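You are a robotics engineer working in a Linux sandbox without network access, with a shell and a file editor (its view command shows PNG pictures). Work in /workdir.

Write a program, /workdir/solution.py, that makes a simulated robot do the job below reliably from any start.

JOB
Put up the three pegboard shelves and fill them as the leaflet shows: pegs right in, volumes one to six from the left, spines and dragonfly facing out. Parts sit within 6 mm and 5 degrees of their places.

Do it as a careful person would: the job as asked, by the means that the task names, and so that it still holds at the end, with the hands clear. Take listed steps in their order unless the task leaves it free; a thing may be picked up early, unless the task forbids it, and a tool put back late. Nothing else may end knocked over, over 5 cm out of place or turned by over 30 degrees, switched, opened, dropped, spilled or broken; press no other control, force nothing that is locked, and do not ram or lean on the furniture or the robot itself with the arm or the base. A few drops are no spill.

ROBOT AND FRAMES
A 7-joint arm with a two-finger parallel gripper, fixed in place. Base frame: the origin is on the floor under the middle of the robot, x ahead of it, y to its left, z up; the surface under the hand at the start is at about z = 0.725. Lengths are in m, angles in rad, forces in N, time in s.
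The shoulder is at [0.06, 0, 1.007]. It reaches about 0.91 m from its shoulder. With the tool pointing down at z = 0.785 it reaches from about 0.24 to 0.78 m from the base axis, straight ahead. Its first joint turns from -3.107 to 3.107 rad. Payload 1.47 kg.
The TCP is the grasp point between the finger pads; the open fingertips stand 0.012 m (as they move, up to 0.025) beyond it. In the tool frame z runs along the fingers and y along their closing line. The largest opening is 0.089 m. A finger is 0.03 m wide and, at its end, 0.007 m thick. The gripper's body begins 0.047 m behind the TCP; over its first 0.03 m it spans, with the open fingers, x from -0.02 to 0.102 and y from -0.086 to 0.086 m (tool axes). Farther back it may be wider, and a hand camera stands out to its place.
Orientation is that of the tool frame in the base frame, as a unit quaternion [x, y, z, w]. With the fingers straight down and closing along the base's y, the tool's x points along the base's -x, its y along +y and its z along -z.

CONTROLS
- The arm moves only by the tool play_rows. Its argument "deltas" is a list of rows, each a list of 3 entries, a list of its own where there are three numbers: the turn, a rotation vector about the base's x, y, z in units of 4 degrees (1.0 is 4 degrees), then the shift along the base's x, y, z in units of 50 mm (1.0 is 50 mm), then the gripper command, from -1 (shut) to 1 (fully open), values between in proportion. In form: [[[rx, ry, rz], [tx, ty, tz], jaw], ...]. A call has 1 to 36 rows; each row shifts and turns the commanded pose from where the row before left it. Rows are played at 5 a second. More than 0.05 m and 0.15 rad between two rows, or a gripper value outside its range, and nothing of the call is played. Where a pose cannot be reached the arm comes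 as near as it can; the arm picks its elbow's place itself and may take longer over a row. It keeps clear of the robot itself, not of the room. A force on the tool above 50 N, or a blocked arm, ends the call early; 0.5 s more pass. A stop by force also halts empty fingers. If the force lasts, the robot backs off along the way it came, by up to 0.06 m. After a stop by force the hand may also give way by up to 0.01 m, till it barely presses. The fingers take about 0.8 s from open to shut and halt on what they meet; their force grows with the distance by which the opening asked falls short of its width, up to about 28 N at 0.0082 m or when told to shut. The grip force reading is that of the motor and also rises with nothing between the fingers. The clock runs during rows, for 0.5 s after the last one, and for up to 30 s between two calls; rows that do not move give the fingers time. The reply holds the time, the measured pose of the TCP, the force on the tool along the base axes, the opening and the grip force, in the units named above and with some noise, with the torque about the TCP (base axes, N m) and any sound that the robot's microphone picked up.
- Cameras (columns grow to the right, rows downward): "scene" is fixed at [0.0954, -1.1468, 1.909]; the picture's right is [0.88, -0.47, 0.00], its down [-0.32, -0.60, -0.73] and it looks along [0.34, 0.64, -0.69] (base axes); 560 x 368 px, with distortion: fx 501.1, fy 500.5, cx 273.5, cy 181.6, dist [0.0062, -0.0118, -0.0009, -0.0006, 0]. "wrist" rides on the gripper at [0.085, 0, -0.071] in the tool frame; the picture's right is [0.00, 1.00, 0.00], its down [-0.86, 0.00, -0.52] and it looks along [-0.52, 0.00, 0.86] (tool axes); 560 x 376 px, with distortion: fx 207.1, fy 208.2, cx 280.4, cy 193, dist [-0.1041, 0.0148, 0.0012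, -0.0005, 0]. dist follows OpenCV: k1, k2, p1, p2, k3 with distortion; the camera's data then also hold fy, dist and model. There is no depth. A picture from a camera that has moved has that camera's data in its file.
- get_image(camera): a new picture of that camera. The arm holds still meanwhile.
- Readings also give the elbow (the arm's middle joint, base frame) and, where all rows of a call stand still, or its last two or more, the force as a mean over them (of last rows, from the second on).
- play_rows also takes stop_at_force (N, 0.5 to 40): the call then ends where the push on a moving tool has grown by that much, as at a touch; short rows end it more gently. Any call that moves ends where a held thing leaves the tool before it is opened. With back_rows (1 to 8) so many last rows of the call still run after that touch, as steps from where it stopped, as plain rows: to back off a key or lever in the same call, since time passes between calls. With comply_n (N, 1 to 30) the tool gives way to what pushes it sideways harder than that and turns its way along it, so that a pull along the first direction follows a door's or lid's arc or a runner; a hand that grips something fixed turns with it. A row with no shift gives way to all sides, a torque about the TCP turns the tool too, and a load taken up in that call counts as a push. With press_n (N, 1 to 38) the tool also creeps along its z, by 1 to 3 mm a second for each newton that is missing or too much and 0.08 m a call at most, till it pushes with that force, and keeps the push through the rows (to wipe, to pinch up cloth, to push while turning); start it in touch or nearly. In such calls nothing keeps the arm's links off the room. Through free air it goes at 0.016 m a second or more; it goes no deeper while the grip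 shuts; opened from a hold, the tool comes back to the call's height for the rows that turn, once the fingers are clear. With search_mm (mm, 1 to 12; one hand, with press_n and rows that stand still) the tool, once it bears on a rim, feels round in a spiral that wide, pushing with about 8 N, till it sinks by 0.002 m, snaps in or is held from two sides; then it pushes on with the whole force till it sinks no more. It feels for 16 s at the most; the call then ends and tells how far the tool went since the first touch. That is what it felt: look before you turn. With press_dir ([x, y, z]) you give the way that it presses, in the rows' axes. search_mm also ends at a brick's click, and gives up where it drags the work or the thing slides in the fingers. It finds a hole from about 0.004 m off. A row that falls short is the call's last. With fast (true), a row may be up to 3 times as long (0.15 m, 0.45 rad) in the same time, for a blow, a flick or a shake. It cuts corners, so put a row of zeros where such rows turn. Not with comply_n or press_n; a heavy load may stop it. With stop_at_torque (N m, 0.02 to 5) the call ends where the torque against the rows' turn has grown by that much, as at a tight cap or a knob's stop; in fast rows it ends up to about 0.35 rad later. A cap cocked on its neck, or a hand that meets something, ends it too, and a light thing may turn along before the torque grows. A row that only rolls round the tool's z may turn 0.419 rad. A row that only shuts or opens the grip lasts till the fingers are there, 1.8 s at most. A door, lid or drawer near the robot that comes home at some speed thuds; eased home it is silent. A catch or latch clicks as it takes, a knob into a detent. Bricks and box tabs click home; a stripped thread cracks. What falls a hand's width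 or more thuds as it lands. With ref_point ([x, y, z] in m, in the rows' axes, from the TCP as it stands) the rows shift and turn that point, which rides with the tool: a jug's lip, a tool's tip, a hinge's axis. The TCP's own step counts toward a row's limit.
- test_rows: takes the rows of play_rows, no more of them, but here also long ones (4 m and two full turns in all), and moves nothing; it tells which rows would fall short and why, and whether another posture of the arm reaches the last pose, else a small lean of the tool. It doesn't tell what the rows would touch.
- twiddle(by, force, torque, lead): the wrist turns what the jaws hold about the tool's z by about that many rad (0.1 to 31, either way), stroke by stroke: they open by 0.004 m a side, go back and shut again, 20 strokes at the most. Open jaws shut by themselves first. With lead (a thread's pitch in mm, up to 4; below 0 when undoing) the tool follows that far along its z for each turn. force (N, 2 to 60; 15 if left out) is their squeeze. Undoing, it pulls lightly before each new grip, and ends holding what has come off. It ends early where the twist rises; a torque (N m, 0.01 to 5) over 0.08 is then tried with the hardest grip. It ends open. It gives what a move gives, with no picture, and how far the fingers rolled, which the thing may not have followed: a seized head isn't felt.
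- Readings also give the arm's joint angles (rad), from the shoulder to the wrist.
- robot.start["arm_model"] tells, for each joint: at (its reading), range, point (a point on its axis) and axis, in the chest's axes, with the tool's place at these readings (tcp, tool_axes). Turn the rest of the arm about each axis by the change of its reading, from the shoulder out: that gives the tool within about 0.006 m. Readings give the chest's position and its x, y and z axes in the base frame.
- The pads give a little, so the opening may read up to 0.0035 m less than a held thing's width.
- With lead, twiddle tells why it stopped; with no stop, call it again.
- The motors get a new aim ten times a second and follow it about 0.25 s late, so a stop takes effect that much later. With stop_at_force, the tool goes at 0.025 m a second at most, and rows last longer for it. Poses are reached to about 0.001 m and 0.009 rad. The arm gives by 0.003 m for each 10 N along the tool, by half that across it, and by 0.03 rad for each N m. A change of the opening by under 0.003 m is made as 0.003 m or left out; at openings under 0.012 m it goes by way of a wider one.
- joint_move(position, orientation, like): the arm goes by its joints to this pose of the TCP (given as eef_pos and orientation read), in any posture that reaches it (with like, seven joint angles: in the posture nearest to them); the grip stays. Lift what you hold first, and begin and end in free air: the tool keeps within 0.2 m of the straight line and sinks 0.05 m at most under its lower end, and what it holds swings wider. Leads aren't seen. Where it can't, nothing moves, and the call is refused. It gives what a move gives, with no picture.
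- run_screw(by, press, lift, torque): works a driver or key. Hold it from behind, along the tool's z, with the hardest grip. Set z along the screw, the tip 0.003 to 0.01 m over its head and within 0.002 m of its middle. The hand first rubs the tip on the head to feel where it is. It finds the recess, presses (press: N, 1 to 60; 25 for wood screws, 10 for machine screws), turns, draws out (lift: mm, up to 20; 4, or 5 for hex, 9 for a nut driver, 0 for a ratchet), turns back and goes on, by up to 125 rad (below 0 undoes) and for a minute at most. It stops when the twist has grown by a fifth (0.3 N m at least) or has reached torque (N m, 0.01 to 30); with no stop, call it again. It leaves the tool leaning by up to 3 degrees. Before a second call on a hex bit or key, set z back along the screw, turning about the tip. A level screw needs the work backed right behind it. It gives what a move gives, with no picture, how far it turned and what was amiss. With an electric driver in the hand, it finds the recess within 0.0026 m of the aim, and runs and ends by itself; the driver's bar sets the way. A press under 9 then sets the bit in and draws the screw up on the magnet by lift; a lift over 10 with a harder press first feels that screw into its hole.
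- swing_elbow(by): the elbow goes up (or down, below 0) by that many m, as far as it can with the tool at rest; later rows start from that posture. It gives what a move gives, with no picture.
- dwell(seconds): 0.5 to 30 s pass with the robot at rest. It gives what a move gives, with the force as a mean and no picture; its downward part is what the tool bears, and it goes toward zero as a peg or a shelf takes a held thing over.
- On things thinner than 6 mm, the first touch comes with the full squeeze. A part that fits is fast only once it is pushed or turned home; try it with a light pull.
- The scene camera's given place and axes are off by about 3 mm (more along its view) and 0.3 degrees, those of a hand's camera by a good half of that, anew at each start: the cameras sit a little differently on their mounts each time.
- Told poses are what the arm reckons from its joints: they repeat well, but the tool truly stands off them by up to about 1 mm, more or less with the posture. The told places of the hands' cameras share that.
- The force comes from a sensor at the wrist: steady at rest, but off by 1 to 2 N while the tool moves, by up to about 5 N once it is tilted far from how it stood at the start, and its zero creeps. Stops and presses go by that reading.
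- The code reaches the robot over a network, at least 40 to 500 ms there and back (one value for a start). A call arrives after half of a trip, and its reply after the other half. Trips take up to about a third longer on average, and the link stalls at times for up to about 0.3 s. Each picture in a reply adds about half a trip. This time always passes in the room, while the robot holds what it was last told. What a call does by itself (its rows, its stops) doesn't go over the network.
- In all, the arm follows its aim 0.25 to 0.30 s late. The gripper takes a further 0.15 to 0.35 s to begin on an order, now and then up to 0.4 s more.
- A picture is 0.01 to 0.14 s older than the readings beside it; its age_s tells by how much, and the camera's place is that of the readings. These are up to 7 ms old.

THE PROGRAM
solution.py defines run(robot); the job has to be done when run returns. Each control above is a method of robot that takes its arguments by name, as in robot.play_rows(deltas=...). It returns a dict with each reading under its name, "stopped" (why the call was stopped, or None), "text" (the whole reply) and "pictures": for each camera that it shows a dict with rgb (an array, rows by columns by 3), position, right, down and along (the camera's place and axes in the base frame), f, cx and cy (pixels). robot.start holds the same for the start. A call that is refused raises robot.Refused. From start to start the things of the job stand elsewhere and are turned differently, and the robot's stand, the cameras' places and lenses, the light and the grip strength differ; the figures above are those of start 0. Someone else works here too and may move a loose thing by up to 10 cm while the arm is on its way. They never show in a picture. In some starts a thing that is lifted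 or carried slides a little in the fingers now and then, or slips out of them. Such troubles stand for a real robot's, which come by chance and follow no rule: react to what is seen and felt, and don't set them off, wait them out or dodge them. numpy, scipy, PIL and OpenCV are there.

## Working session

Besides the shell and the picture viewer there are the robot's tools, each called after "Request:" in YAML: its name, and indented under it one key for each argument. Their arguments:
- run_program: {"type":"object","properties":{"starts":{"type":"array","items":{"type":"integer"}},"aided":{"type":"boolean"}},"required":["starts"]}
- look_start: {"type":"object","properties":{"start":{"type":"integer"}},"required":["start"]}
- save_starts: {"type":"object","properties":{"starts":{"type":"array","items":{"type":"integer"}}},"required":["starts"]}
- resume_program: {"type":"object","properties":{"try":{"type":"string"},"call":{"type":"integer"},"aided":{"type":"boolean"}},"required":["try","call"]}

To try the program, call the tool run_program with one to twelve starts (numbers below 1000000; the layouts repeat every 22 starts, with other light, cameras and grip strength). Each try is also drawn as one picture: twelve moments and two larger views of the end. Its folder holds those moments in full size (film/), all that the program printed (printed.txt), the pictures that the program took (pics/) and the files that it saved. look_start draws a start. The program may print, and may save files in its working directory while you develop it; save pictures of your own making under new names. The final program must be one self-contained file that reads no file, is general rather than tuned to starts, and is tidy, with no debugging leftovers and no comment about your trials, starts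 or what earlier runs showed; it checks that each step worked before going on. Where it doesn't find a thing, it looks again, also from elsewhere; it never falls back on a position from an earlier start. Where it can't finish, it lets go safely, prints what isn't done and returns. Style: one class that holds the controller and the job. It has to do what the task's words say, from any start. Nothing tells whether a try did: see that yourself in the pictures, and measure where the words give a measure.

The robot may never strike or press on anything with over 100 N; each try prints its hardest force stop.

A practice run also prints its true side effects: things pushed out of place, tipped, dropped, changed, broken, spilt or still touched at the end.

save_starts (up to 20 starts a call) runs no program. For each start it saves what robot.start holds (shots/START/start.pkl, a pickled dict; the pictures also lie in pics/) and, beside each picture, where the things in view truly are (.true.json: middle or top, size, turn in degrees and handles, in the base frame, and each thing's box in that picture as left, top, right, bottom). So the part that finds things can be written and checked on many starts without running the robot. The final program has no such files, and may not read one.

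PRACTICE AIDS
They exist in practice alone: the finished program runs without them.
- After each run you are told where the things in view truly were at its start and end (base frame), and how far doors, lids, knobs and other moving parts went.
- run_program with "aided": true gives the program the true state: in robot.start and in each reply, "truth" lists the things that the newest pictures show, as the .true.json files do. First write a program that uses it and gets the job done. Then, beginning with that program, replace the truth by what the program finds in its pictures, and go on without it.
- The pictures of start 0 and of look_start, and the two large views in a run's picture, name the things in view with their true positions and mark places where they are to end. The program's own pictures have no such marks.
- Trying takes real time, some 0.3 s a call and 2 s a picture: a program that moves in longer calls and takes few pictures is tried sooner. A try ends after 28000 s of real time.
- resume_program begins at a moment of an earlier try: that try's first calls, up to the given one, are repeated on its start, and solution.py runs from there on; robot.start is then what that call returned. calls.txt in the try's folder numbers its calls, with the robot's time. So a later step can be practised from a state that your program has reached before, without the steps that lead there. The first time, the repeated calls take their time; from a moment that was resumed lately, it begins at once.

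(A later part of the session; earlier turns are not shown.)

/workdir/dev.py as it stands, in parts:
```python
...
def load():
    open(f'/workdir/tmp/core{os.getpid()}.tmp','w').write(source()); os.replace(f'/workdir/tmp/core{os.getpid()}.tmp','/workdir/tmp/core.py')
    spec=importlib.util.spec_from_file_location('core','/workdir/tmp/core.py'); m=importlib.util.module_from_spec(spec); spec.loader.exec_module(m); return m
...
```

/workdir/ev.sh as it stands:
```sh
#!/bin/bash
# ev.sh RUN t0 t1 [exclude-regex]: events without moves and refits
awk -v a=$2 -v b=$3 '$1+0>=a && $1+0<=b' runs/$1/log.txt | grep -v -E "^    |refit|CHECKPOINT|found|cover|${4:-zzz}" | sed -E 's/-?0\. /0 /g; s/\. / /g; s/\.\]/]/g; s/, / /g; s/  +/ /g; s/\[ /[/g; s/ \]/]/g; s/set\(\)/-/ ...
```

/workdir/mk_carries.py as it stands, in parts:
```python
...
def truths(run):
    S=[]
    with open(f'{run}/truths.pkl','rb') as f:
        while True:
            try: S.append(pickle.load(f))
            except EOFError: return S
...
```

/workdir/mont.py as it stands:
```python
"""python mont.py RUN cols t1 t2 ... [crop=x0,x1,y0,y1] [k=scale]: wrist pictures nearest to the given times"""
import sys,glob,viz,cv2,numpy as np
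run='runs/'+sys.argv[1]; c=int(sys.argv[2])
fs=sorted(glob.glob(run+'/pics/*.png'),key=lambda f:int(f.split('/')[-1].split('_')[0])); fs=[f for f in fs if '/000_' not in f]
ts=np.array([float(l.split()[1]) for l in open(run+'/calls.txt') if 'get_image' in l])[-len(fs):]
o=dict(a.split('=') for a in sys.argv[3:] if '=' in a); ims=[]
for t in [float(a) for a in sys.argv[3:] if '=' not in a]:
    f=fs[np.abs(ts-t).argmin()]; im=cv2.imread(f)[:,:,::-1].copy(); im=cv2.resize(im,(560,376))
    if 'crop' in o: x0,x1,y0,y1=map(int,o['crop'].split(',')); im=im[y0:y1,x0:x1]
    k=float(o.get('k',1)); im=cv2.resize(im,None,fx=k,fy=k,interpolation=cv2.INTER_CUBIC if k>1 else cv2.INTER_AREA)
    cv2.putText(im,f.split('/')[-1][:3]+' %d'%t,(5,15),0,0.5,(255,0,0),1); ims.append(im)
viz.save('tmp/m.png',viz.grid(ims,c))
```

```bash
cd /workdir && cat src/b_init.py src/y_dev.py
```

```text
class ShelfJob:
    """The arm's controller, the eye and the job itself. A step that fails raises RuntimeError."""

    def __init__(self, robot):
        self.robot = robot
        self.random = np.random.default_rng(0)
        self.mount = np.eye(4)
        self.cast = np.zeros(3)
        self.masks = {}
        self.board = None
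        self.fixed = np.concatenate([boxes_mm((190, 1200, -1500, 800, 600, TABLE / MM)), OWN_BASE])
        self.things = []
        self.stuck = set()
        self.held = None
        self.doubt = None
        self.parkings = 0
        self.jaw = 1.0
        self.read_arm(robot.start)
        self.note(robot.start)
        self.planned = self.q

    # -------------------------------------------------------------- kinematics

    def read_arm(self, start):
        model = start['arm_model']
        chest = np.eye(4)
        chest[:3] = np.c_[np.transpose(start['chest axes']), start['chest position']]
        self.joints_at, self.limits = np.array(model['at']), np.array(model['range']).T
        self.points = carried(chest, np.array(model['point']))
        self.axes = unit(np.array(model['axis']) @ chest[:3, :3].T)
        self.screws = np.zeros((7, 4, 4))
        self.screws[:, :3, :3] = np.cross(np.eye(3), self.axes[:, None])
        self.screws[:, :3, 3] = np.cross(self.points, self.axes)
        self.tool_at = chest @ shift(model['tcp']) @ turn(
            Rotation.from_matrix(np.transpose(model['tool_axes'])).as_rotvec())
        links = []
        for _, origin, y, z, span in ARM_LINKS:
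            frame = shift(self.points[origin])
            frame[:3, :3] = np.c_[np.cross(self.axes[y], self.axes[z]), self.axes[y], self.axes[z]]
            links.append(posed(frame, boxes_mm(span)))
        self.link_boxes = links

    def chain(self, q):
        """The motion of each link for a stack of postures."""
        angle = (np.atleast_2d(q) - self.joints_at).T[..., None, None]
        steps = (np.eye(4) + np.sin(angle) * self.screws[:, None]
                 + (1 - np.cos(angle)) * (self.screws @ self.screws)[:, None])
        return np.array(list(itertools.accumulate(steps, np.matmul)))

    def tool_of(self, q):
        return self.chain(q)[6] @ self.tool_at

    def jacobian(self, q):
        links = self.chain(q)
        tool = links[6] @ self.tool_at
        axes = np.einsum('jnab,jb->nja', links[..., :3, :3], self.axes)
        points = np.einsum('jnab,jb->nja', links[..., :3, :3], self.points) + links[..., :3, 3].swapaxes(0, 1)
        return tool, np.concatenate([np.cross(axes, tool[:, None, :3, 3] - points), LEVER * axes], 2).swapaxes(1, 2)

    def solve(self, T, q, rounds):
        """Steps a stack of postures toward a tool pose by the least joint motion; tells which got there."""
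        for _ in range(rounds + 1):
            tool, J = self.jacobian(q)
            miss = np.c_[T[:3, 3] - tool[:, :3, 3],
                         LEVER * Rotation.from_matrix(T[:3, :3] @ tool[:, :3, :3].swapaxes(1, 2)).as_rotvec()]
            there = np.linalg.norm(miss, axis=1) < 0.0005
            if there.all():
                break
            step = (J.swapaxes(1, 2) @ np.linalg.solve(J @ J.swapaxes(1, 2) + 1e-4 * np.eye(6), miss[..., None]))[..., 0]
            step *= np.minimum(1, 0.4 / (np.abs(step).max(1, keepdims=True) + 1e-9))
            q = np.clip(q + step, self.limits[0] + 0.04, self.limits[1] - 0.04)
        return q, there

    def strain(self, q):
        """A cost for postures near a joint's end, near a singularity or with the elbow swung far out."""
        room = np.minimum(q - self.limits[0], self.limits[1] - q)
        weakest = np.linalg.svd(self.jacobian(q)[1], compute_uv=False)[:, -1]
        return (6 * np.maximum(0.35 - room, 0).sum(1) + 40 * np.maximum(0.075 - weakest, 0)
                + 0.8 * np.maximum(np.abs(q[:, 2]) - 0.6, 0) + 2 * np.maximum(-0.9 - q[:, 1], 0))

    def arm_boxes(self, q):
        links = self.chain(q)
        return np.concatenate([posed(links[entry[0]], box) for entry, box in zip(ARM_LINKS, self.link_boxes)], 1)

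    # ------------------------------------------------------------------ motion

    def note(self, reply):
        self.T = shift(reply['eef_pos']) @ turn(Rotation.from_quat(reply['orientation']).as_rotvec())
        self.q = np.array(reply['joint angles'], float)
        self.force = np.array(reply['wrist_force'], float)
        self.width = reply['gripper_width']
        self.stopped = reply['stopped']
        self.reply = reply  #D
        return reply

    def row(self, twist=np.zeros(6)):
        return [(twist[3:] / (4 * DEG)).tolist(), (twist[:3] / 0.05).tolist(), self.jaw]

    def play(self, rows, **options):
        self.note(self.robot.play_rows(deltas=rows, **options))
        self.log('play', len(rows), options)  #D
        return not self.stopped

    def glide(self, path, step=0.03, **options):
        """Goes through the tool poses without a halt; false if something stopped the move."""
        poses = self.swept([self.T, *path], step)
        rows = [self.row(twist_between(a, b)) for a, b in zip(poses, poses[1:])]
        return all(self.play(rows[k:k + 36], **options) for k in range(0, len(rows), 36))

    def move(self, *path, **options):
        """Goes from one tool pose to the next in straight lines; false if something stopped the move."""
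        return all(self.glide([goal], **options) for goal in path)

    def arrive(self, T, step=0.03):
        """Moves to a pose in free air and takes out what is left of the error."""
        def distance():
            return np.linalg.norm(twist_between(self.T, T) * (1, 1, 1, 0.1, 0.1, 0.1))

        if distance() > 0.003 and not self.move(T, step=step):
            return False
        return distance() < 0.001 or self.move(twisted(self.T, 0.7 * twist_between(self.T, T)))

    def set_jaws(self, width):
        jaw = float(np.clip(2 * width / OPENING - 1, -1, 1))
        if jaw != self.jaw:
            self.jaw = jaw
            self.play([self.row()])
            for _ in range(2):
                if width > 0 and abs(self.width - width) > 0.003:
                    self.play([self.row()] * 2)

    def swing(self, q):
        """A joint move to a posture; false if it was refused or stopped."""
        T = self.tool_of(q)[0]
        try:
            self.note(self.robot.joint_move(position=T[:3, 3].tolist(), like=q.tolist(),
                                            orientation=Rotation.from_matrix(T[:3, :3]).as_quat().tolist()))
        except self.robot.Refused:
            self.log('refused', q.round(2), T[:3, 3].round(3))  #D
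            return False
        self.log('swing', 'like', q.round(2), 'off', np.abs(q - self.q).max().round(2))  #D
        return not self.stopped

    def look(self):
        reply = self.robot.get_image(camera='wrist')
        self.truth = reply.get('truth')  #D
        self.audit()  #D
        return self.view_from(reply['pictures']['wrist'])

    # --------------------------------------------------------------- clearance

    def world(self, *left_out):
        """All boxes but those of the given things, each with its thing's name if that may be set aside."""
        things = [thing for thing in self.things if thing.T is not None and thing is not self.held
                  and not any(thing is other for other in left_out)]
        return Record(boxes=np.concatenate([self.fixed] + [posed(thing.T, thing.shape.box) for thing in things]),
                      owners=[None] * len(self.fixed)
                      + [thing.name if thing.movable and thing.name not in self.stuck else None for thing in things])

    @staticmethod
    def swept(path, step=0.015):
        poses = [path[0]]
        for start, goal in zip(path, path[1:]):
            way = twist_between(start, goal)
            count = int(max(np.linalg.norm(way[:3]), np.linalg.norm(way[3:]) * LEVER) / step) + 1
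            poses += [twisted(start, way * (k + 1) / count) for k in range(count)]
        return np.array(poses)

    @staticmethod
    def judge(boxes, world, need=0.0):
        """What the boxes would touch (None stands for anything fixed), and a cost for near misses."""
        gaps = box_gaps(boxes, world.boxes, np.max(need) + 0.015) - need
        return {world.owners[k] for k in np.nonzero(gaps < 0)[0]}, float((1 - np.maximum(gaps, 0) / 0.015).sum())

    def hand_clash(self, path, width, world):
        hand = hand_boxes(width)
        hand[:, 3, :3] += HAND_MARGINS[:, None]
        return self.judge(posed(self.swept(path), hand), world)

    def airborne(self):
        """The hand and its load as boxes in the tool frame."""
        load = [posed(self.held.grip, self.held.shape.box)] if self.held else []
        return np.concatenate([hand_boxes(self.width)] + load)

    def follow(self, q, path):
        """The postures that rows along a path lead through, for a stack of first postures."""
        trail, fine = [], np.ones(len(q), bool)
        for T in self.swept(path, 0.03):
            before = q
            q, there = self.solve(T, q, 4)
            fine &= there & (np.abs(q - before).max(1) < 0.4)
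            trail.append(q)
            if not fine.any():
                break
        return np.stack(trail, 1), fine

    def trail_cost(self, trail, world):
        touched, near = self.judge(self.arm_boxes(trail), world, ARM_MARGIN)
        return touched, self.strain(trail).max() + 0.3 * near

    def postures(self, path, world, draws=40):
        """Postures at a path's first pose from which rows can follow it, as (blockers, cost, posture)."""
        key = max(path, key=lambda T: np.linalg.norm(carried(T, -0.25 * EZ) - self.points[1]))
        place = next(k for k, T in enumerate(path) if T is key)
        seeds = self.random.uniform([-0.7, -0.3, -0.5, 0.7, -2.9, -1.2, -2.5], [0.7, 0.8, 0.5, 2.0, 2.9, 2.0, 2.5],
                                    (draws, 7))
        seeds[::4, 4] *= 0.2
        seeds[:, 0] += np.arctan2(*(carried(key, -0.2 * EZ) - self.points[0])[1::-1])
        q, there = self.solve(key, np.vstack([self.q, self.planned, seeds]), 30)
        if not there.any():
            return []
        trail, fine = self.follow(q[there], path[place::-1])
        if not fine.any():
            return []
        trail, fine = self.follow(trail[fine, -1], path)
        trail, found = trail[fine], []
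        for each in trail:
            touched, cost = self.trail_cost(each, world)
            if None not in touched:
                found.append((touched, cost + 0.1 * np.abs(each[0] - self.q).sum(), each[0]))
        return sorted(found, key=lambda entry: 10 * len(entry[0]) + entry[1])

    @staticmethod
    def leeway(boxes, world, wanted):
        """The clearance to keep from each box of the world: as wanted, or less where the boxes are nearer already."""
        gaps = box_gaps(boxes, world.boxes)
        return np.minimum(wanted, np.minimum(0.7 * gaps, gaps - 0.001))

    def joint_line_clear(self, a, b, world, needs):
        line = np.linspace(a, b, int(np.abs(b - a).max() / 0.05) + 2)
        return not (self.judge(posed(self.tool_of(line), self.airborne()), world, needs[0])[0]
                    or self.judge(self.arm_boxes(line), world, needs[1])[0])

    def joint_route(self, goal, world):
        """Postures that lead to the goal by clear straight lines in joint space, or None."""
        ends = np.array([self.q, goal])
        needs = (self.leeway(posed(self.tool_of(ends), self.airborne()), world, 0.025),
                 self.leeway(self.arm_boxes(ends), world, 2 * ARM_MARGIN))
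        if self.joint_line_clear(*ends, world, needs):
            return [goal]
        for count in (1,) * 40 + (2,) * 80:
            share = np.linspace(0, 1, count + 2)[1:-1, None] if count == 1 else np.array([[0.1], [0.9]])
            vias = ends[0] + share * (ends[1] - ends[0]) + self.random.normal(0, 0.2, (count, 7))
            vias[:, 1] -= self.random.uniform(0.1, 0.8)
            vias[:, 3] += self.random.uniform(-0.4, 0.4)
            route = [self.q, *np.clip(vias, self.limits[0] + 0.15, self.limits[1] - 0.15), goal]
            if self.strain(np.array(route[1:-1])).max() < 3 and all(
                    self.joint_line_clear(a, b, world, needs) for a, b in zip(route, route[1:])):
                return route[1:]
        return None

    def next_leg(self, goal):
        """As much of the joint line to the goal as keeps the tool near its own straight line."""
        for share in (1, 0.7, 0.5, 0.35, 0.25):
            end = self.q + share * (goal - self.q)
            places = self.tool_of(np.linspace(self.q, end, 15))[:, :3, 3]
            if (np.linalg.norm(places - np.linspace(places[0], places[-1], 15), axis=1).max() < 0.14
                    and places[:, 2].min() > places[[0, -1], 2].min() - 0.035):
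                break
        return end

    def travel(self, goal, world):
        """Goes to a posture by joint moves, with a new route wherever the arm takes up another posture than asked."""
        route = self.joint_route(goal, world)
        for _ in range(20):
            if not route:
                return route is not None
            leg = self.next_leg(route[0])
            if not self.swing(leg):
                break
            if np.abs(self.q - leg).max() > 0.3:
                route = self.joint_route(goal, world)
            elif np.allclose(leg, route[0]):
                route = route[1:]
        return False

    def rows_cost(self, path, world):
        """What it costs the arm to follow a path by rows from its present posture; infinite if it cannot."""
        trail, fine = self.follow(self.q[None], [self.T] + path)
        touched, cost = self.trail_cost(trail[0], world) if fine[0] else (True, 0)
        return np.inf if touched else cost

    def routes(self, A, B, boxes, world):
        """The arcs round the shoulder on which boxes on the tool get clear from one pose to another, lowest first."""
        centre = shift(*self.points[0, :2])
        bearings = [np.arctan2(*(T[:2, 3] - centre[:2, 3])[::-1]) for T in (A, B)]
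        start, end = (turn(-EZ * bearing) @ inverse(centre) @ T for bearing, T in zip(bearings, (A, B)))
        ways = [twist_between(start, end)]
        angle = np.linalg.norm(ways[0][3:])
        if angle > 1.8:
            ways.append(np.r_[ways[0][:3], ways[0][3:] * (1 - 2 * np.pi / angle)])
        need = self.leeway(posed(np.array([A, B]), boxes), world, 0.03)
        count = 2 if np.linalg.norm(twist_between(A, B) * (1, 1, 1, LEVER, LEVER, LEVER)) < 0.15 else 8
        for (up, inward), way in itertools.product(DETOURS, ways):
            shares = np.arange(1, count + 1) / count
            route = [centre @ turn(EZ * np.interp(share, (0, 1), bearings))
                     @ moved(twisted(start, way * share), -inward * bump, 0, up * bump)
                     for share, bump in zip(shares, np.minimum(1, 4 * np.minimum(shares, 1 - shares)))]
            if not self.judge(posed(self.swept([A] + route, 0.025), boxes), world, need)[0]:
                yield route

    def go_by_rows(self, path, around, limit):
        """Goes to a path's first pose by rows, if that is clear and leaves the arm fit for the rest."""
        world, best = self.world(), None
        for route in itertools.islice(self.routes(self.T, path[0], self.airborne(), world), 5):
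            cost = max(self.rows_cost(route, world), self.rows_cost(route + path, around))
            if cost < limit:
                best, limit = route, cost - 0.5
                if cost < 1:
                    break
        if best is None:
            return False
        arrived = self.glide(best, 0.032 if self.held else 0.042)
        self.check_load()
        return arrived and self.rows_cost(path, around) < limit + 2.5

    def go_by_joints(self, path, around):
        """Goes to a path's first pose by joint moves, trying one sort of posture after another."""
        tried = []
        for touched, cost, q in self.postures(path, around, 160):
            if touched or len(tried) > 3 or any(np.abs(q - other).max() < 0.5 for other in tried):
                continue
            tried.append(q)
            arrived = self.travel(q, self.world())
            self.check_load()
            if arrived and self.rows_cost(path, around) < cost + 1.5:
                return True
        return False

    def rise(self, height):
        """Lifts the tool, and draws it in where the arm would be too stretched; false if it cannot."""
        world, inward = self.world(), unit((self.points[1] - self.T[:3, 3]) * (1, 1, 0))
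        need = np.minimum(self.leeway(posed(self.T, self.airborne()), world, 0.0), -0.002)
        for way in (EZ, unit(EZ + 0.5 * inward), unit(EZ + 1.5 * inward), inward):
            goal = moved(self.T, way * height)
            if (not self.judge(posed(self.swept([self.T, goal])[1:], self.airborne()), world, need)[0]
                    and self.rows_cost([goal], world) < 8):
                return self.move(goal, step=0.02)
        return False

    def go_to_start(self, path, thing=None):
        """Brings the tool to a path's first pose, in a posture from which rows can follow the path with the thing.

        A load goes by rows if it can. Joint moves need more room, so where refused they begin and end higher up.
        """
        around, inward = self.world(thing), unit((self.points[1] - path[0][:3, 3]) * (1, 1, 0))
        if self.go_by_rows(path, around, 7 if self.held else 1) or self.go_by_joints(path, around):
            return
        for height, back in ((0.06, 0.02), (0.1, 0.08), (0.16, 0.02), (0.2, 0.1)):
            entry = [moved(path[0], height * EZ + back * inward)] + path
            if self.T[2, 3] < TABLE + 0.4:
                self.rise(0.06)
                self.check_load()
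            if self.go_by_rows(path, around, 4):
                return
            if self.go_by_joints(entry, around) and self.move(path[0]):
                return
        self.check_load()
        raise RuntimeError('the arm found no way there')
    def log(self, *words):  #D
        with open('log.txt', 'a') as file:  #D
            r = self.reply  #D
            if words[0] in ('play', 'swing'):  #D
                print('   ', r['time_s'], *words, r['eef_pos'], r['joint angles'], 'F', r['wrist_force'], 'w', r['gripper_width'], r['gripper_force'], r['stopped'] or '', file=file)  #D
            else:  #D
                print(r['time_s'], *words, file=file)  #D
#D
    def checkpoint(self, label):  #D
        import pickle  #D
        state = {k: v for k, v in self.__dict__.items() if k not in ('robot', 'masks', 'reply', 'last_view', 'truth')}  #D
        with open('states.pkl', 'ab') as file:  #D
            pickle.dump((self.reply['time_s'], label, state), file)  #D
        self.log('CHECKPOINT', label)  #D
#D
    def truly(self, T, thing):  #D
        word = {'book': 'volume', 'short board': 'short', 'long board': 'long', 'plant': 'succul'}.get(thing.kind, thing.kind)  #D
        things = [t for t in getattr(self, 'truth', None) or [] if word in t['name']]  #D
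        if not things:  #D
            return ''  #D
        t = min(things, key=lambda t: np.linalg.norm(np.array(t['centre']) - T[:3, 3]))  #D
        return 'truth %s %s yaw %s tilt %s' % (t['name'][:5], ((np.array(t['centre']) - T[:3, 3]) * 1000).round(1), round((t['yaw'] - heading(T) / DEG + 45) % 90 - 45), t.get('tilt'))  #D
#D
    def audit(self):  #D
        import pickle  #D
        with open('truths.pkl', 'ab') as file:  #D
            pickle.dump((self.reply['time_s'], self.width, self.truth), file)  #D
        known = [(t, self.T @ t.grip if t is self.held else t.T) for t in self.things if t.T is not None]  #D
        seen = self.__dict__.setdefault('audited', set())  #D
        for t in self.truth or []:  #D
            word = {'book': 'volume', 'short board': 'short', 'long board': 'long', 'plant': 'succul'}  #D
            same = [(k, T) for k, T in known if word.get(k.kind, k.kind) in t['name']] or known  #D
            if same:  #D
                k, T = min(same, key=lambda e: np.linalg.norm(np.array(t['centre']) - e[1][:3, 3]))  #D
                off = ((np.array(t['centre']) - T[:3, 3]) * 1000).round()  #D
                key = (t['name'], tuple(np.round(t['centre'], 2)))  #D
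                if np.linalg.norm(off) > (3.5 if k is self.held else 6) and key not in seen:  #D
                    seen.add(key)  #D
                    self.log('AUDIT', t['name'], t['centre'], t['yaw'], t.get('tilt'), 'nearest', k.name, off, 'HELD' * (k is self.held))  #D
```

```bash
cd /workdir && python mont.py 025_start0 3 2013 2064 2146 2235 2323 2410 k=0.75; python - <<'E'
import pickle
f=open('/workdir/runs/025_start0/truths.pkl','rb')
last=None
while True:
    try: t,w,tr=pickle.load(f)
    except EOFError: break
    if 1990<t<2800 and tr:
        for x in tr:
            if 'red' in x['name'] and x['centre']!=last: print(t,x['centre'],x['yaw'],x.get('tilt'),x.get('size')); last=x['centre']
E
```

```text
1991.1 [0.371, -0.409, 0.736] 84.0 90 [0.022, 0.09, 0.13]
2064.3 [0.284, -0.397, 0.736] -158.0 90 [0.022, 0.09, 0.13]
2146.0 [0.262, -0.386, 0.736] -43.0 90 [0.022, 0.09, 0.13]
2235.5 [0.255, -0.382, 0.736] -44.0 90 [0.022, 0.09, 0.13]
2323.9 [0.253, -0.381, 0.736] -44.0 90 [0.022, 0.09, 0.13]
2486.7 [0.253, -0.38, 0.736] -44.0 90 [0.022, 0.09, 0.13]
2570.5 [0.252, -0.38, 0.736] -44.0 90 [0.022, 0.09, 0.13]
2739.6 [0.25, -0.379, 0.736] -44.0 90 [0.022, 0.09, 0.13]
```

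View /workdir/tmp/m.png

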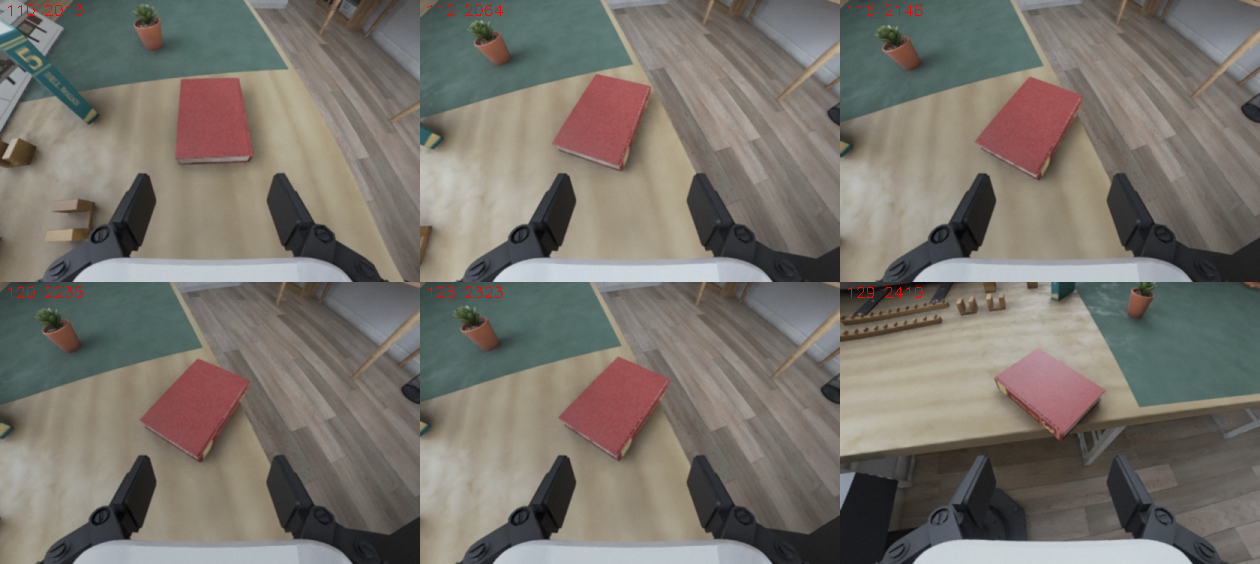

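```bash
cd /workdir && ./ev.sh 025_start0 2990 5200 'released|track|grip|learn|AUDIT|sighted' 150 | head -120
```

```text
2994.1 REMEASURE volume 3 [13 0 5 3 24 -166] up [0.26 0.96 0.11] 0.08  red p [-0.6 4.4 -4.8] yaw 24 tilt 90
2994.1 TROUBLE the volume 3 is not where it was left
2995.9 SEEK volume 3 [0.235 -0.383 0.736]
3035.8 FOUND volume 3 [0.251 -0.378 0.736] up [0 1 -0] 0.5 [0.9 1 0 0 1]  red p [-2.6 -0.3 0] yaw 9 tilt 90
3035.8 plan volume 3 None
3035.8 route 2.3 [[-0.567 -0.377] [-0.589 -0.38] [-0.589 -0.38]] plan_take -
3035.8 loose volume 3  (- np.float64(0.3))
3072.1 REMEASURE volume 3 [14 1 -2 -4 13 -160] up [0.16 0.99 0] 0.08  red p [-1.8 1.5 1.8] yaw 18 tilt 90
3072.1 TROUBLE the volume 3 is not where it was left
3074.1 SEEK volume 3 [0.236 -0.381 0.736]
3119.8 FOUND volume 3 [0.25 -0.378 0.736] up [0 1 -0] 0.51 [0.9 1 0 0 1]  red p [-2.4 -0.4 0] yaw 10 tilt 90
3119.8 plan volume 3 None
3119.8 route 2.3 [[-0.567 -0.377] [-0.589 -0.38] [-0.589 -0.38]] plan_take -
3119.8 loose volume 3  (- np.float64(0.3))
3156.1 REMEASURE volume 3 [8 2 6 -15 16 -163] up [0.24 0.96 -0.12] 0.1  red p [3.2 1.8 -6.5] yaw 24 tilt 90
3156.1 TROUBLE the volume 3 is not where it was left
3158.0 SEEK volume 3 [0.236 -0.381 0.736]
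3205.0 FOUND volume 3 [0.25 -0.377 0.736] up [0 1 -0] 0.51 [0.9 1 0 0 1]  red p [-2.9 0.2 0] yaw 10 tilt 90
3205.0 plan volume 4 (- 4.6 [0.73 -0.011] '' [0.0 0.0 0.0] 'straight' [0.0 0.0 1.0] 0.016 [-37.0 0.0 34.0] [0.3 -0.07 -0.95])
3244.1 TROUBLE dropped volume 4
3244.1 SEEK volume 4 [0.552 0.06 0.825]
3264.2 refused [0.33 -1.68 -0.34 2.51 1.95 0.55 -2.04] [0.163 -0.075 1.495]
3293.8 FOUND volume 4 [0.534 0.005 0.753] up [0.03 1 0] 0.6 [1 1 0 0 0]  cream [-2.2 0.1 0.9] yaw -20 tilt 90
3293.8 plan volume 4 (- 10.4 [0.438 -0.47] 'aside' [-40.0 0.0 0.0] 'straight' [0.0 0.0 1.0] 0.025 [25.0 0.0 79.0] [0.13 0.76 -0.64])
3328.2 TROUBLE the fingers did not get hold of the volume 4
3355.8 refused [0.01 -1.39 0.04 3.11 3.01 -0.38 -2.95] [0.306 -0.02 0.95]
3393.3 SEEK volume 4 [0.534 0.006 0.753]
3438.2 FOUND volume 4 [0.527 0.02 0.753] up [-0.06 1 0.01] 0.62 [1 1 0 0 0]  cream [-2.3 -0.1 0.2] yaw 18 tilt 88
3438.2 plan volume 1 ({'volume 2'} 13.2 [0.764 0.059] '' [0.0 0.0 0.0] 'straight' [0.0 0.0 1.0] 0.016 [-40.0 0.0 46.0] [0.53 -0.0 -0.85])
3438.2 plan volume 2 None
3438.2 plan volume 1 None
3438.2 plan volume 1 ({'volume 2'} 14.4 [0.438 -0.47] 'aside' [0.0 0.0 0.0] 'straight' [0.0 0.0 1.0] 0.016 [-2.0 0.0 51.0] [0.29 -0.0 -0.96])
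3438.2 plan volume 2 None
3438.2 plan volume 1 None
3452.4 INSPECT volume 1 [1.3 -0.9 0 0 0 0.2] True  blue [-0.7 -2 0.1] yaw 0 tilt 2
3452.4 plan volume 4 (- 9.6 [0.438 -0.47] 'aside' [-30.0 0.0 0.0] 'straight' [0.0 0.0 1.0] 0.019 [-25.0 0.0 79.0] [0.24 0.83 -0.51])
3518.7 REMEASURE volume 4 [1 0 0 0 0 0] up [0 0 1] 0.6  cream [-2.4 0.3 0] yaw -1 tilt 0
3518.7 plan volume 4 (- 4.6 [0.764 -0.011] '' [0.0 0.0 0.0] 'straight' [0.0 0.0 1.0] 0.016 [-44.0 0.0 34.0] [0.53 -0.66 -0.53])
3566.8 INSPECT volume 4 [0.3 -2.1 0 0 0 -0.4] True  cream [-1.8 -1.4 0.1] yaw 0 tilt 2
3566.8 plan volume 5 (- 5.0 [0.73 -0.034] '' [0.0 0.0 0.0] 'straight' [0.0 0.0 1.0] 0.016 [-40.0 0.0 34.0] [0.37 -0.33 -0.87])
3601.4 TROUBLE dropped volume 5
3601.4 SEEK volume 5 [0.68 -0.054 0.933]
3646.2 FOUND volume 5 [0.579 -0.122 0.754] up [0 1 -0.02] 0.59 [1 1 0 0 0]  teal [-1.6 0.1 0.1] yaw -40 tilt 90
3646.2 plan volume 5 None
3646.2 route 9.6 [[-0.239 -0.123] [-0.162 -0.023] [-0.162 -0.023]] plan_tip -
3646.2 loose volume 5  (- np.float64(0.4))
3691.4 REMEASURE volume 5 [-33 -24 -3 -6 -1 12] up [0.02 0.99 -0.12] 0.22  teal [5 -4.5 1] yaw -21 tilt 85
3691.4 TROUBLE the volume 5 is not where it was left
3693.4 SEEK volume 5 [0.639 -0.043 0.754]
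3748.7 FOUND volume 5 [0.613 -0.07 0.751] up [0.14 0.99 0.07] 0.58 [1 1 0 0 0]  teal [-1.8 -0.7 0.6] yaw -33 tilt 85
3748.7 plan volume 5 (- 7.0 [0.468 -0.44] 'aside' [-40.0 0.0 0.0] 'straight' [0.0 0.0 1.0] 0.036 [25.0 0.0 73.0] [0.31 -0.65 -0.69])
3816.4 REMEASURE volume 5 [1 8 0 0 0 -1] up [0 0 1] 0.56  teal [-1.7 0.1 0] yaw 0 tilt 0
3816.4 plan volume 5 (- 5.8 [0.73 -0.034] '' [0.0 0.0 0.0] 'straight' [0.0 0.0 1.0] 0.016 [-40.0 0.0 34.0] [0.34 -0.37 -0.87])
3865.9 INSPECT volume 5 [-31.8 -2.4 0 0 0 -0.6]   cream [-1.9 21.8 0.1] yaw 0 tilt 2
3880.4 pushed volume 5 [0.2 -0.3 -1.7 0.1 -0.2 0.1]
3890.5 INSPECT volume 5 [0.7 -2.1 0 0 0 0.2] True  teal [-1.9 -3.2 0.1] yaw 0 tilt 2
3890.5 plan volume 6 (- 8.3 [0.73 -0.057] '' [0.0 0.0 12.0] 'straight' [0.0 0.0 1.0] 0.026 [-40.0 0.0 34.0] [0.5 0.03 -0.87])
3927.6 TROUBLE dropped volume 6
3927.6 SEEK volume 6 [0.536 0.34 0.826]
3946.7 FOUND volume 6 [0.512 0.283 0.736] up [0 1 -0] 0.58 [1 1 0 0 1]  brown [-1.8 -0.9 0] yaw -1 tilt 90
3946.7 plan volume 6 None
3946.7 route 30.2 [[-0.304 0.283] [-0.589 -0.26] [-0.589 -0.26]] plan_take {'vase' 'volume 3'}
3946.7 loose volume 6  ({'vase' 'volume 3'} np.float64(0.9))
3946.7 plan vase (- 3.2 [0.468 -0.44] 'aside' [0.0 0.0 0.0] 'straight' [0.0 0.0 1.0] 0.016 [-0.0 0.0 48.0] [0.0 0.0 -1.0])
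4025.9 plan volume 3 None
4025.9 route 2.6 [[-0.568 -0.377] [-0.589 -0.38] [-0.589 -0.38]] plan_take -
4025.9 loose volume 3  (- np.float64(0.5))
4060.3 REMEASURE volume 3 [5 5 5 -6 0 -179] up [0.01 1 -0.06] 0.09  red p [7.5 -1.1 -5.2] yaw 37 tilt 90
4060.3 TROUBLE the volume 3 is not where it was left
4062.2 plan volume 6 None
4062.2 route 9.7 [[-0.304 0.283] [-0.589 -0.26] [-0.589 -0.26]] plan_take -
4062.2 loose volume 6  (- np.float64(0.6))
4114.5 REMEASURE volume 6 [4 4 0 0 0 5] up [0 1 0] 0.58  brown [-1.9 1.2 0] yaw 20 tilt 90
4114.5 plan volume 6 None
4114.5 route 7.0 [[-0.414 0.068] [-0.589 -0.26] [-0.589 -0.26]] plan_take -
4114.5 loose volume 6  (- np.float64(1.0))
4150.9 REMEASURE volume 6 [3 6 0 0 0 2] up [0 1 -0] 0.7  brown [-1.7 1.5 0] yaw -36 tilt 90
4150.9 plan volume 6 None
4150.9 route 3.6 [[-0.529 -0.146] [-0.589 -0.26] [-0.589 -0.26]] plan_take -
4150.9 loose volume 6  (- np.float64(0.9))
4191.0 REMEASURE volume 6 [1 6 0 0 0 -3] up [0 1 0] 0.59  brown [-1.5 0.2 0] yaw -1 tilt 90
4191.0 plan volume 6 (- 5.4 [0.348 -0.56] 'aside' [-40.0 0.0 0.0] 'straight' [0.0 0.0 1.0] 0.043 [0.0 0.0 65.0] [0.77 0.03 -0.64])
4228.3 SLID volume 6 1 0.41 0.56 [0 -1 -7 -2 -1 -0]  brown [0.9 1.2 -12.5] yaw 0 tilt 6
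4262.1 REMEASURE volume 6 [5 3 0 0 0 0] up [0 0 1] 0.6  brown [-1.9 0.4 0] yaw 0 tilt 0
4262.1 plan volume 6 (- 5.6 [0.73 -0.057] '' [0.0 0.0 0.0] 'straight' [0.0 0.0 1.0] 0.016 [-40.0 0.0 34.0] [0.23 -0.45 -0.87])
4296.5 SLID volume 6 1 0.38 0.55 [-4 0 -8 0 0 0]  brown [-1.1 -1.6 0.6] yaw 0 tilt 2
4298.2 SLID volume 6 1 0.39 0.52 [-3 0 -8 0 -1 0]  brown [-0.4 -1.9 0.7] yaw 0 tilt 2
4298.2 SLID volume 6 2 0.38 0.56 [-3 0 -8 0 0 0]  brown [-0.4 -1.9 0.7] yaw 0 tilt 2
4319.6 TROUBLE the volume 6 did not come to rest as it should
4356.6 REMEASURE volume 6 [2 -4 0 0 0 1] up [0 0 1] 0.63  brown [-1.9 0.6 0] yaw 0 tilt 0
4356.6 plan volume 6 (- 5.9 [0.73 -0.057] '' [0.0 0.0 0.0] 'straight' [0.0 0.0 1.0] 0.016 [-40.0 0.0 34.0] [0.25 -0.43 -0.87])
4407.1 INSPECT volume 6 [-31.6 -1.3 0 0 0 -0.1]   teal [-2 21 0.1] yaw 0 tilt 2
4422.8 pushed volume 6 [0.1 0.3 -0.4 0.1 0.1 0]
4433.8 INSPECT volume 6 [0.3 -1.1 0 0 0 -0.1] True  brown [-3 -2 0.1] yaw 0 tilt 2
4433.8 plan right bookend ({'frame'} 23.9 [0.744 -0.119] '' [0.0 0.0 14.0] 'slanted' [-0.0 -0.0 1.0] 0.028 [17.0 -1.0 4.0] [0.48 0.84 -0.26])
4433.8 plan frame (- 2.4 [0.378 -0.53] 'aside' [0.0 0.0 0.0] 'straight' [0.0 0.0 1.0] 0.016 [-0.0 0.0 9.0] [0.0 0.0 -1.0])
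4468.8 SLID frame 1 0.39 0.55 [1 -1 -2 1 1 0] 
4470.5 SLID frame 2 0.49 0.62 [0 -1 -1 1 0 0] 
4490.9 plan right bookend (- 13.5 [0.744 -0.119] '' [0.0 0.0 14.0] 'slanted' [-0.0 -0.0 1.0] 0.028 [17.0 -1.0 4.0] [0.48 0.84 -0.26])
4547.2 INSPECT right bookend [-14.3 -29.5 0 0 0 -0.2]   small [-16 -30 0.1] yaw 0 tilt 2
4562.8 pushed right bookend [-0.3 -0.2 -0.1 0.2 -0.6 0.3]
4575.1 INSPECT right bookend [-15.7 -3.3 0 0 0 1.2]   small [-17 -3 0.1] yaw 1 tilt 2
4589.2 pushed right bookend [0.1 0.2 -0.6 -0.1 -0.3 0]
4601.0 INSPECT right bookend [-15.7 -3.1 0 0 0 1.1]   small [-17 -3 0.1] yaw 1 tilt 2
4613.2 pushed right bookend [0.2 -0.2 0.4 -0.1 -0.1 0.3]
4624.0 INSPECT right bookend [-15.6 -3 0 0 0 1.2]   small [-17 -3 0.1] yaw 1 tilt 2
4636.4 pushed right bookend [0.6 0.2 0.6 -0.3 0.1 0.3]
4647.1 INSPECT right bookend [-15.2 -3.1 0 0 0 1.1]   small [-17 -3 0.1] yaw 1 tilt 2
4659.6 pushed right bookend [0.8 1 1.4 -0.3 0.1 -0.3]
4670.3 INSPECT right bookend [-15.4 -2.7 0 0 0 1.3]   small [-17 -3 0.1] yaw 1 tilt 2
4681.9 pushed right bookend [0.3 -0.6 0 -0.1 0.1 0.1]
4691.3 INSPECT right bookend [-0.3 -2.8 0 0 0 0.3] True  small [-3 -3 0.1] yaw 0 tilt 2
4691.3 plan plant (- 2.9 [0.764 -0.239] '' [0.0 0.0 140.0] 'straight' [0.0 0.0 1.0] 0.016 [-7.0 0.0 0.0] [-0.43 -0.74 -0.51])
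4742.3 INSPECT plant [0.6 -3.7 0 0 0 0.3]  
4742.3 plan plant (- 1.6 [0.764 -0.239] '' [0.0 0.0 0.0] 'straight' [0.0 0.0 1.0] 0.016 [-7.0 0.0 0.0] [0.84 0.01 -0.54])
4782.7 INSPECT plant [2.8 1.2 0 0 0 -0.2] True 
4782.7 plan frame (- 2.1 [0.778 0.271] '' [0.0 0.0 0.0] 'straight' [0.0 0.0 1.0] 0.016 [-5.0 0.0 2.0] [0.41 -0.68 -0.62])
4818.9 TROUBLE dropped frame
4820.1 SEEK frame [0.418 -0.001 0.805]
4854.3 FOUND frame [0.462 -0.027 0.745] up [-0.98 -0.01 0.21] 0.56 [0.9 1 0 0 0] 
```

```bash
cd /workdir && ./ev.sh 025_start3 1150 6200 'released|track|grip|learn|sighted|SEEK|^[0-9.]* tip' 150 | awk '{k=$2$3$4; if (c[k]++<5) print}' | head -130
```

```text
1193.2 FOUND volume 1 [0.639 -0.109 0.746] up [-0.01 0.99 0.16] 0.65 [1 1 0 0 0]  blue [0.8 0.7 0.9] yaw -2 tilt 80
1193.2 plan volume 1 (- 12.7 [0.254 -0.6] 'aside' [-40.0 0.0 0.0] 'slanted' [0.0 0.0 1.0] 0.031 [0.0 0.0 79.0] [0.65 0.03 -0.76])
1225.8 TROUBLE the fingers did not get hold of the volume 1
1232.6 AUDIT blue  [0.663 -0.107 0.745] -178.0 82 nearest volume 1 [23 2 -1] 
1251.2 plan volume 1 None
1251.2 route 10.5 [[-0.171 -0.008] [-0.162 -0.023] [-0.162 -0.023]] plan_tip -
1251.2 loose volume 1  (- np.float64(1.2))
1299.3 REMEASURE volume 1 [-9 7 -1 -13 -28 158] up [0.21 0.97 -0.16] 0.17  blue [21.7 7.2 -8.8] yaw 25 tilt 90
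1299.3 TROUBLE the volume 1 is not where it was left
1351.0 FOUND volume 1 [0.662 -0.108 0.736] up [0 1 0] 0.61 [1 1 0 0 1]  blue [1.6 1.2 0] yaw 23 tilt 90
1351.0 plan volume 1 None
1351.0 route 13.2 [[-0.152 -0.007] [-0.121 -0.009] [-0.162 -0.023]] plan_tip -
1351.0 loose volume 1  (- np.float64(1.8))
1395.0 REMEASURE volume 1 [-1 1 0 0 0 -0] up [0 1 0] 0.62  blue [1.1 1 0] yaw -6 tilt 90
1395.0 plan volume 1 None
1395.0 route 13.8 [[-0.122 -0.009] [-0.162 0.023] [-0.162 0.023]] plan_tip -
1395.0 route 12.5 [[-0.122 -0.009] [-0.162 -0.023] [-0.162 -0.023]] plan_tip -
1395.0 loose volume 1  (- np.float64(2.8))
1452.9 AUDIT blue  [0.671 -0.11 0.736] -180.0 90 nearest volume 1 [6 11 -0] 
1464.2 REMEASURE volume 1 [-14 -12 3 -2 9 156] up [0 0.99 0.12] 0.16  blue [20.4 23.5 -3.2] yaw -1 tilt 90
1464.2 TROUBLE the volume 1 is not where it was left
1514.0 FOUND volume 1 [0.67 -0.11 0.736] up [0 1 0] 0.66 [1 1 0 0 1]  blue [0.6 0.4 0] yaw -2 tilt 90
1514.0 plan volume 1 None
1514.0 route 13.1 [[-0.144 -0.01] [-0.12 -0.004] [-0.162 -0.023]] plan_tip -
1514.0 route 12.9 [[-0.144 -0.01] [-0.116 0.007] [-0.162 0.023]] plan_tip -
1514.0 route 12.8 [[-0.144 -0.01] [-0.12 -0.017] [-0.162 0.023]] plan_tip -
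1514.0 loose volume 1  (- np.float64(1.8))
1562.4 REMEASURE volume 1 [-1 -1 0 0 0 -1] up [0 1 0] 0.6  blue [0.7 1.2 0] yaw 8 tilt 90
1562.4 route 13.1 [[-0.121 -0.017] [-0.162 0.023] [-0.162 0.023]] plan_tip -
1562.4 route 12.6 [[-0.121 -0.017] [-0.136 -0.007] [-0.162 0.023]] plan_tip -
1562.4 loose volume 1  (- np.float64(2.0))
1616.0 REMEASURE volume 1 [0 -3 0 0 0 -21] up [0 1 0] 0.61  blue [0.6 1.2 0] yaw 2 tilt 90
1616.0 route 13.4 [[-0.133 -0.011] [-0.109 0.008] [-0.162 -0.023]] plan_tip -
1656.1 route 13.2 [[-0.112 0.004] [-0.162 0.023] [-0.162 0.023]] plan_tip -
1656.1 route 12.4 [[-0.112 0.004] [-0.129 0.012] [-0.162 0.023]] plan_tip -
1656.1 route 12.4 [[-0.112 0.004] [-0.125 0.006] [-0.162 0.023]] plan_tip -
1689.8 AUDIT blue  [0.7 -0.096 0.736] -20.0 90 nearest volume 1 [8 0 -0] 
1698.1 route 13.2 [[-0.116 0.004] [-0.162 0.023] [-0.162 0.023]] plan_tip -
1698.1 route 12.8 [[-0.116 0.004] [-0.119 -0.02] [-0.162 0.023]] plan_tip -
1735.4 AUDIT blue  [0.699 -0.115 0.736] -90.0 90 nearest volume 1 [2 7 -0] 
1743.4 route 13.5 [[-0.117 -0.016] [-0.162 0.023] [-0.162 0.023]] plan_tip -
1743.4 route 13.0 [[-0.117 -0.016] [-0.132 -0.022] [-0.162 0.023]] plan_tip -
1783.4 AUDIT blue  [0.689 -0.118 0.736] 90.0 90 nearest volume 1 [4 6 -0] 
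1794.9 route 12.8 [[-0.126 -0.019] [-0.162 0.023] [-0.162 0.023]] plan_tip -
1794.9 route 12.6 [[-0.126 -0.019] [-0.143 -0.013] [-0.162 0.023]] plan_tip -
1794.9 route 12.5 [[-0.126 -0.019] [-0.137 0.012] [-0.162 0.023]] plan_tip -
1833.8 AUDIT blue  [0.681 -0.105 0.736] -39.0 90 nearest volume 1 [2 -15 -0] 
1842.3 AUDIT blue  [0.723 -0.069 0.736] 61.0 90 nearest volume 1 [44 21 -0] 
1842.3 TROUBLE the volume 1 is not where it was left
1894.0 FOUND volume 1 [0.722 -0.07 0.736] up [0 1 0] 0.59 [1 1 0 0 1]  blue [1.1 0.7 0] yaw -40 tilt 90
1894.0 route 14.9 [[-0.093 0.031] [-0.162 -0.023] [-0.162 -0.023]] plan_tip -
1894.0 route 14.6 [[-0.093 0.031] [-0.116 -0.006] [-0.162 0.023]] plan_tip -
1939.7 route 13.1 [[-0.11 -0.001] [-0.162 0.023] [-0.162 0.023]] plan_tip -
1939.7 route 12.4 [[-0.11 -0.001] [-0.126 0.013] [-0.162 0.023]] plan_tip -
1982.2 route 12.6 [[-0.12 0.01] [-0.162 0.023] [-0.162 0.023]] plan_tip -
1982.2 route 12.2 [[-0.12 0.01] [-0.124 -0.003] [-0.162 0.023]] plan_tip -
2021.7 AUDIT blue  [0.695 -0.093 0.736] 0.0 90 nearest volume 1 [3 10 -0] 
2035.3 route 12.6 [[-0.12 0.007] [-0.162 0.023] [-0.162 0.023]] plan_tip -
2035.3 route 12.0 [[-0.12 0.007] [-0.128 0.006] [-0.162 0.023]] plan_tip -
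2078.1 route 12.7 [[-0.122 0.007] [-0.162 0.023] [-0.162 0.023]] plan_tip -
2078.1 route 12.4 [[-0.122 0.007] [-0.108 0.002] [-0.162 0.023]] plan_tip -
2078.1 route 12.3 [[-0.122 0.007] [-0.125 0.005] [-0.162 0.023]] plan_tip -
2116.3 route 12.7 [[-0.122 0.006] [-0.162 0.023] [-0.162 0.023]] plan_tip -
2116.3 route 12.1 [[-0.122 0.006] [-0.126 0.009] [-0.162 0.023]] plan_tip -
2155.6 route 12.7 [[-0.123 0.006] [-0.162 0.023] [-0.162 0.023]] plan_tip -
2155.6 route 12.1 [[-0.123 0.006] [-0.132 0.012] [-0.162 0.023]] plan_tip -
2196.9 route 11.6 [[-0.128 0.01] [-0.162 0.023] [-0.162 0.023]] plan_tip -
2239.3 AUDIT blue  [0.675 -0.084 0.736] -67.0 90 nearest volume 1 [16 -7 -0] 
2250.9 TROUBLE the volume 1 is not where it was left
2299.4 FOUND volume 1 [0.674 -0.085 0.736] up [0 1 0] 0.61 [1 1 0 0 1]  blue [0.8 1.1 0] yaw -3 tilt 90
2299.4 route 11.2 [[-0.14 0.016] [-0.14 -0.01] [-0.162 0.023]] plan_tip -
2343.3 route 12.1 [[-0.138 0.003] [-0.143 -0.006] [-0.162 0.023]] plan_tip -
2343.3 route 11.5 [[-0.138 0.003] [-0.128 -0.008] [-0.162 0.023]] plan_tip -
2390.1 route 11.2 [[-0.13 -0.005] [-0.162 0.023] [-0.162 0.023]] plan_tip -
2439.2 TROUBLE the volume 1 is not where it was left
2489.2 route 10.5 [[-0.139 0.004] [-0.162 0.023] [-0.162 0.023]] plan_tip -
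2589.2 route 10.5 [[-0.139 0.005] [-0.162 0.023] [-0.162 0.023]] plan_tip -
2683.0 route 10.5 [[-0.139 0.005] [-0.162 0.023] [-0.162 0.023]] plan_tip -
2777.3 route 10.9 [[-0.139 0.005] [-0.162 0.023] [-0.162 0.023]] plan_tip -
2870.9 route 10.5 [[-0.139 0.005] [-0.162 0.023] [-0.162 0.023]] plan_tip -
2962.8 route 10.6 [[-0.139 0.005] [-0.162 0.023] [-0.162 0.023]] plan_tip -
3056.6 route 10.6 [[-0.139 0.005] [-0.162 0.023] [-0.162 0.023]] plan_tip -
3148.0 route 10.5 [[-0.139 0.005] [-0.162 0.023] [-0.162 0.023]] plan_tip -
3184.2 AUDIT blue  [0.676 -0.094 0.736] -36.0 90 nearest volume 1 [16 -16 -0] 
3242.6 plan volume 2 ({'volume 6'} 16.7 [0.762 -0.066] '' [0.0 0.0 12.0] 'straight' [0.0 0.0 1.0] 0.016 [-40.0 0.0 34.0] [0.49 0.07 -0.87])
3242.6 plan volume 6 (- 5.3 [0.254 -0.6] 'aside' [0.0 0.0 0.0] 'straight' [0.0 0.0 1.0] 0.016 [-0.0 0.0 51.0] [0.0 0.0 -1.0])
3298.7 plan volume 2 (- 6.6 [0.762 -0.066] '' [0.0 0.0 12.0] 'straight' [0.0 0.0 1.0] 0.016 [-40.0 0.0 34.0] [0.49 0.07 -0.87])
3339.5 TROUBLE dropped volume 2
3345.0 AUDIT green  [0.643 -0.077 0.758] -49.0 90 nearest volume 1 [-32 19 22] 
3382.5 FOUND volume 2 [0.643 -0.077 0.757] up [0 1 0] 0.6 [1 1 0 0 0]  green [-0.5 0.3 0.6] yaw -44 tilt 90
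3382.5 plan volume 2 ({'volume 1'} 20.4 [0.615 0.149] 'aside' [-40.0 0.0 0.0] 'straight' [0.0 0.0 1.0] 0.036 [0.0 0.0 73.0] [0.07 0.76 -0.64])
3382.5 plan volume 2 None
3382.5 route 12.5 [[-0.171 0.023] [-0.162 0.023] [-0.162 0.023]] plan_tip -
3382.5 route 9.5 [[-0.171 0.023] [-0.589 -0.14] [-0.589 -0.14]] plan_take -
3382.5 loose volume 2  (- np.float64(1.8))
3421.3 AUDIT green  [0.571 -0.094 0.751] -1.0 92 nearest volume 1 [-104 2 15] 
3427.9 REMEASURE volume 2 [23 16 12 -25 -1 -162] up [0.21 0.95 -0.22] 0.01  green [135.7 59.6 -18] yaw 37 tilt 92
3480.0 FOUND volume 2 [0.571 -0.094 0.75] up [0.3 0.95 -0.06] 0.59 [1 1 0 0 0]  green [0.4 0.1 0.8] yaw 9 tilt 92
3480.0 plan volume 2 None
3480.0 route 24.5 [[-0.244 0.007] [-0.241 0.008] [-0.162 0.023]] plan_tip {'volume 1'}
3480.0 loose volume 2  ({'volume 1'} np.float64(0.3))
3480.0 loose volume 2  None
3480.0 TROUBLE there is no way to take the volume 2 to its place
3508.2 refused [0 -0.98 -0.75 3.12 -2.7 0.13 2.03] [0.361 -0.06 0.912]
3511.2 refused [-0.09 -0.9 -0.35 3.07 -3 0.09 2.69] [0.361 -0.06 0.912]
3514.8 route 24.6 [[-0.244 0.007] [-0.237 0.01] [-0.162 0.023]] plan_tip {'volume 1'}
3514.8 loose volume 2  ({'volume 1'} np.float64(0.3))
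3514.8 loose volume 2  None
3514.8 TROUBLE there is no way to take the volume 2 to its place
3540.6 refused [-0.01 -0.97 -0.71 3.11 -2.72 0.12 2.09] [0.361 -0.06 0.912]
3556.3 route 25.0 [[-0.244 0.007] [-0.213 0.005] [-0.162 0.023]] plan_tip {'volume 1'}
3556.3 TROUBLE there is no way to take the volume 2 to its place
3585.2 refused [0 -0.97 -0.75 3.12 -2.7 0.13 2.03] [0.361 -0.06 0.912]
3585.2 refused [-0.07 -0.91 -0.44 3.08 -2.92 0.09 2.54] [0.361 -0.06 0.912]
3589.0 refused [0.21 -1.19 -0.1 2.79 1.68 -0.09 -1.74] [0.406 -0.059 1.206]
3597.0 TROUBLE there is no way to take the volume 2 to its place
3622.2 refused [0 -0.98 -0.76 3.12 -2.69 0.13 2.02] [0.361 -0.06 0.912]
3631.6 refused [0.03 -1.2 0.2 3.11 2.6 -0.25 -2.32] [0.329 -0.054 0.95]
3639.4 plan volume 3 (- 2.4 [0.762 -0.089] '' [0.0 0.0 0.0] 'straight' [0.0 0.0 1.0] 0.016 [-40.0 0.0 34.0] [0.23 -0.44 -0.87])
3676.9 TROUBLE something stood in the way
3726.7 refused [0.07 -0.9 -0.77 3.07 -2.72 0.19 2.1] [0.374 -0.075 0.912]
3726.7 refused [-0.07 -0.81 -0.37 3.03 -3.01 0.14 2.71] [0.374 -0.075 0.912]
3730.5 plan volume 3 (- 1.8 [0.762 -0.089] '' [0.0 0.0 0.0] 'straight' [0.0 0.0 1.0] 0.016 [-40.0 0.0 34.0] [0.24 -0.44 -0.87])
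3784.7 INSPECT volume 3 [0.6 0.3 0 0 0 0.1] True  red p [0.4 1.3 0.1] yaw 0 tilt 2
3784.7 plan volume 4 (- 5.0 [0.728 -0.113] '' [0.0 0.0 0.0] 'straight' [0.0 0.0 1.0] 0.016 [-33.0 0.0 34.0] [0.08 0.02 -1.0])
3822.2 TROUBLE dropped volume 4
3824.7 AUDIT cream  [0.64 0.126 0.736] 89.0 90 nearest volume 1 [-35 222 -0] 
3855.2 FOUND volume 4 [0.64 0.125 0.736] up [0 1 0] 0.66 [0.98 1 0 0 1]  cream [0.5 1 0] yaw 0 tilt 90
3855.2 plan volume 4 None
3855.2 route 24.1 [[-0.175 0.226] [-0.282 0.34] [-0.589 -0.2]] plan_take {'vase'}
```

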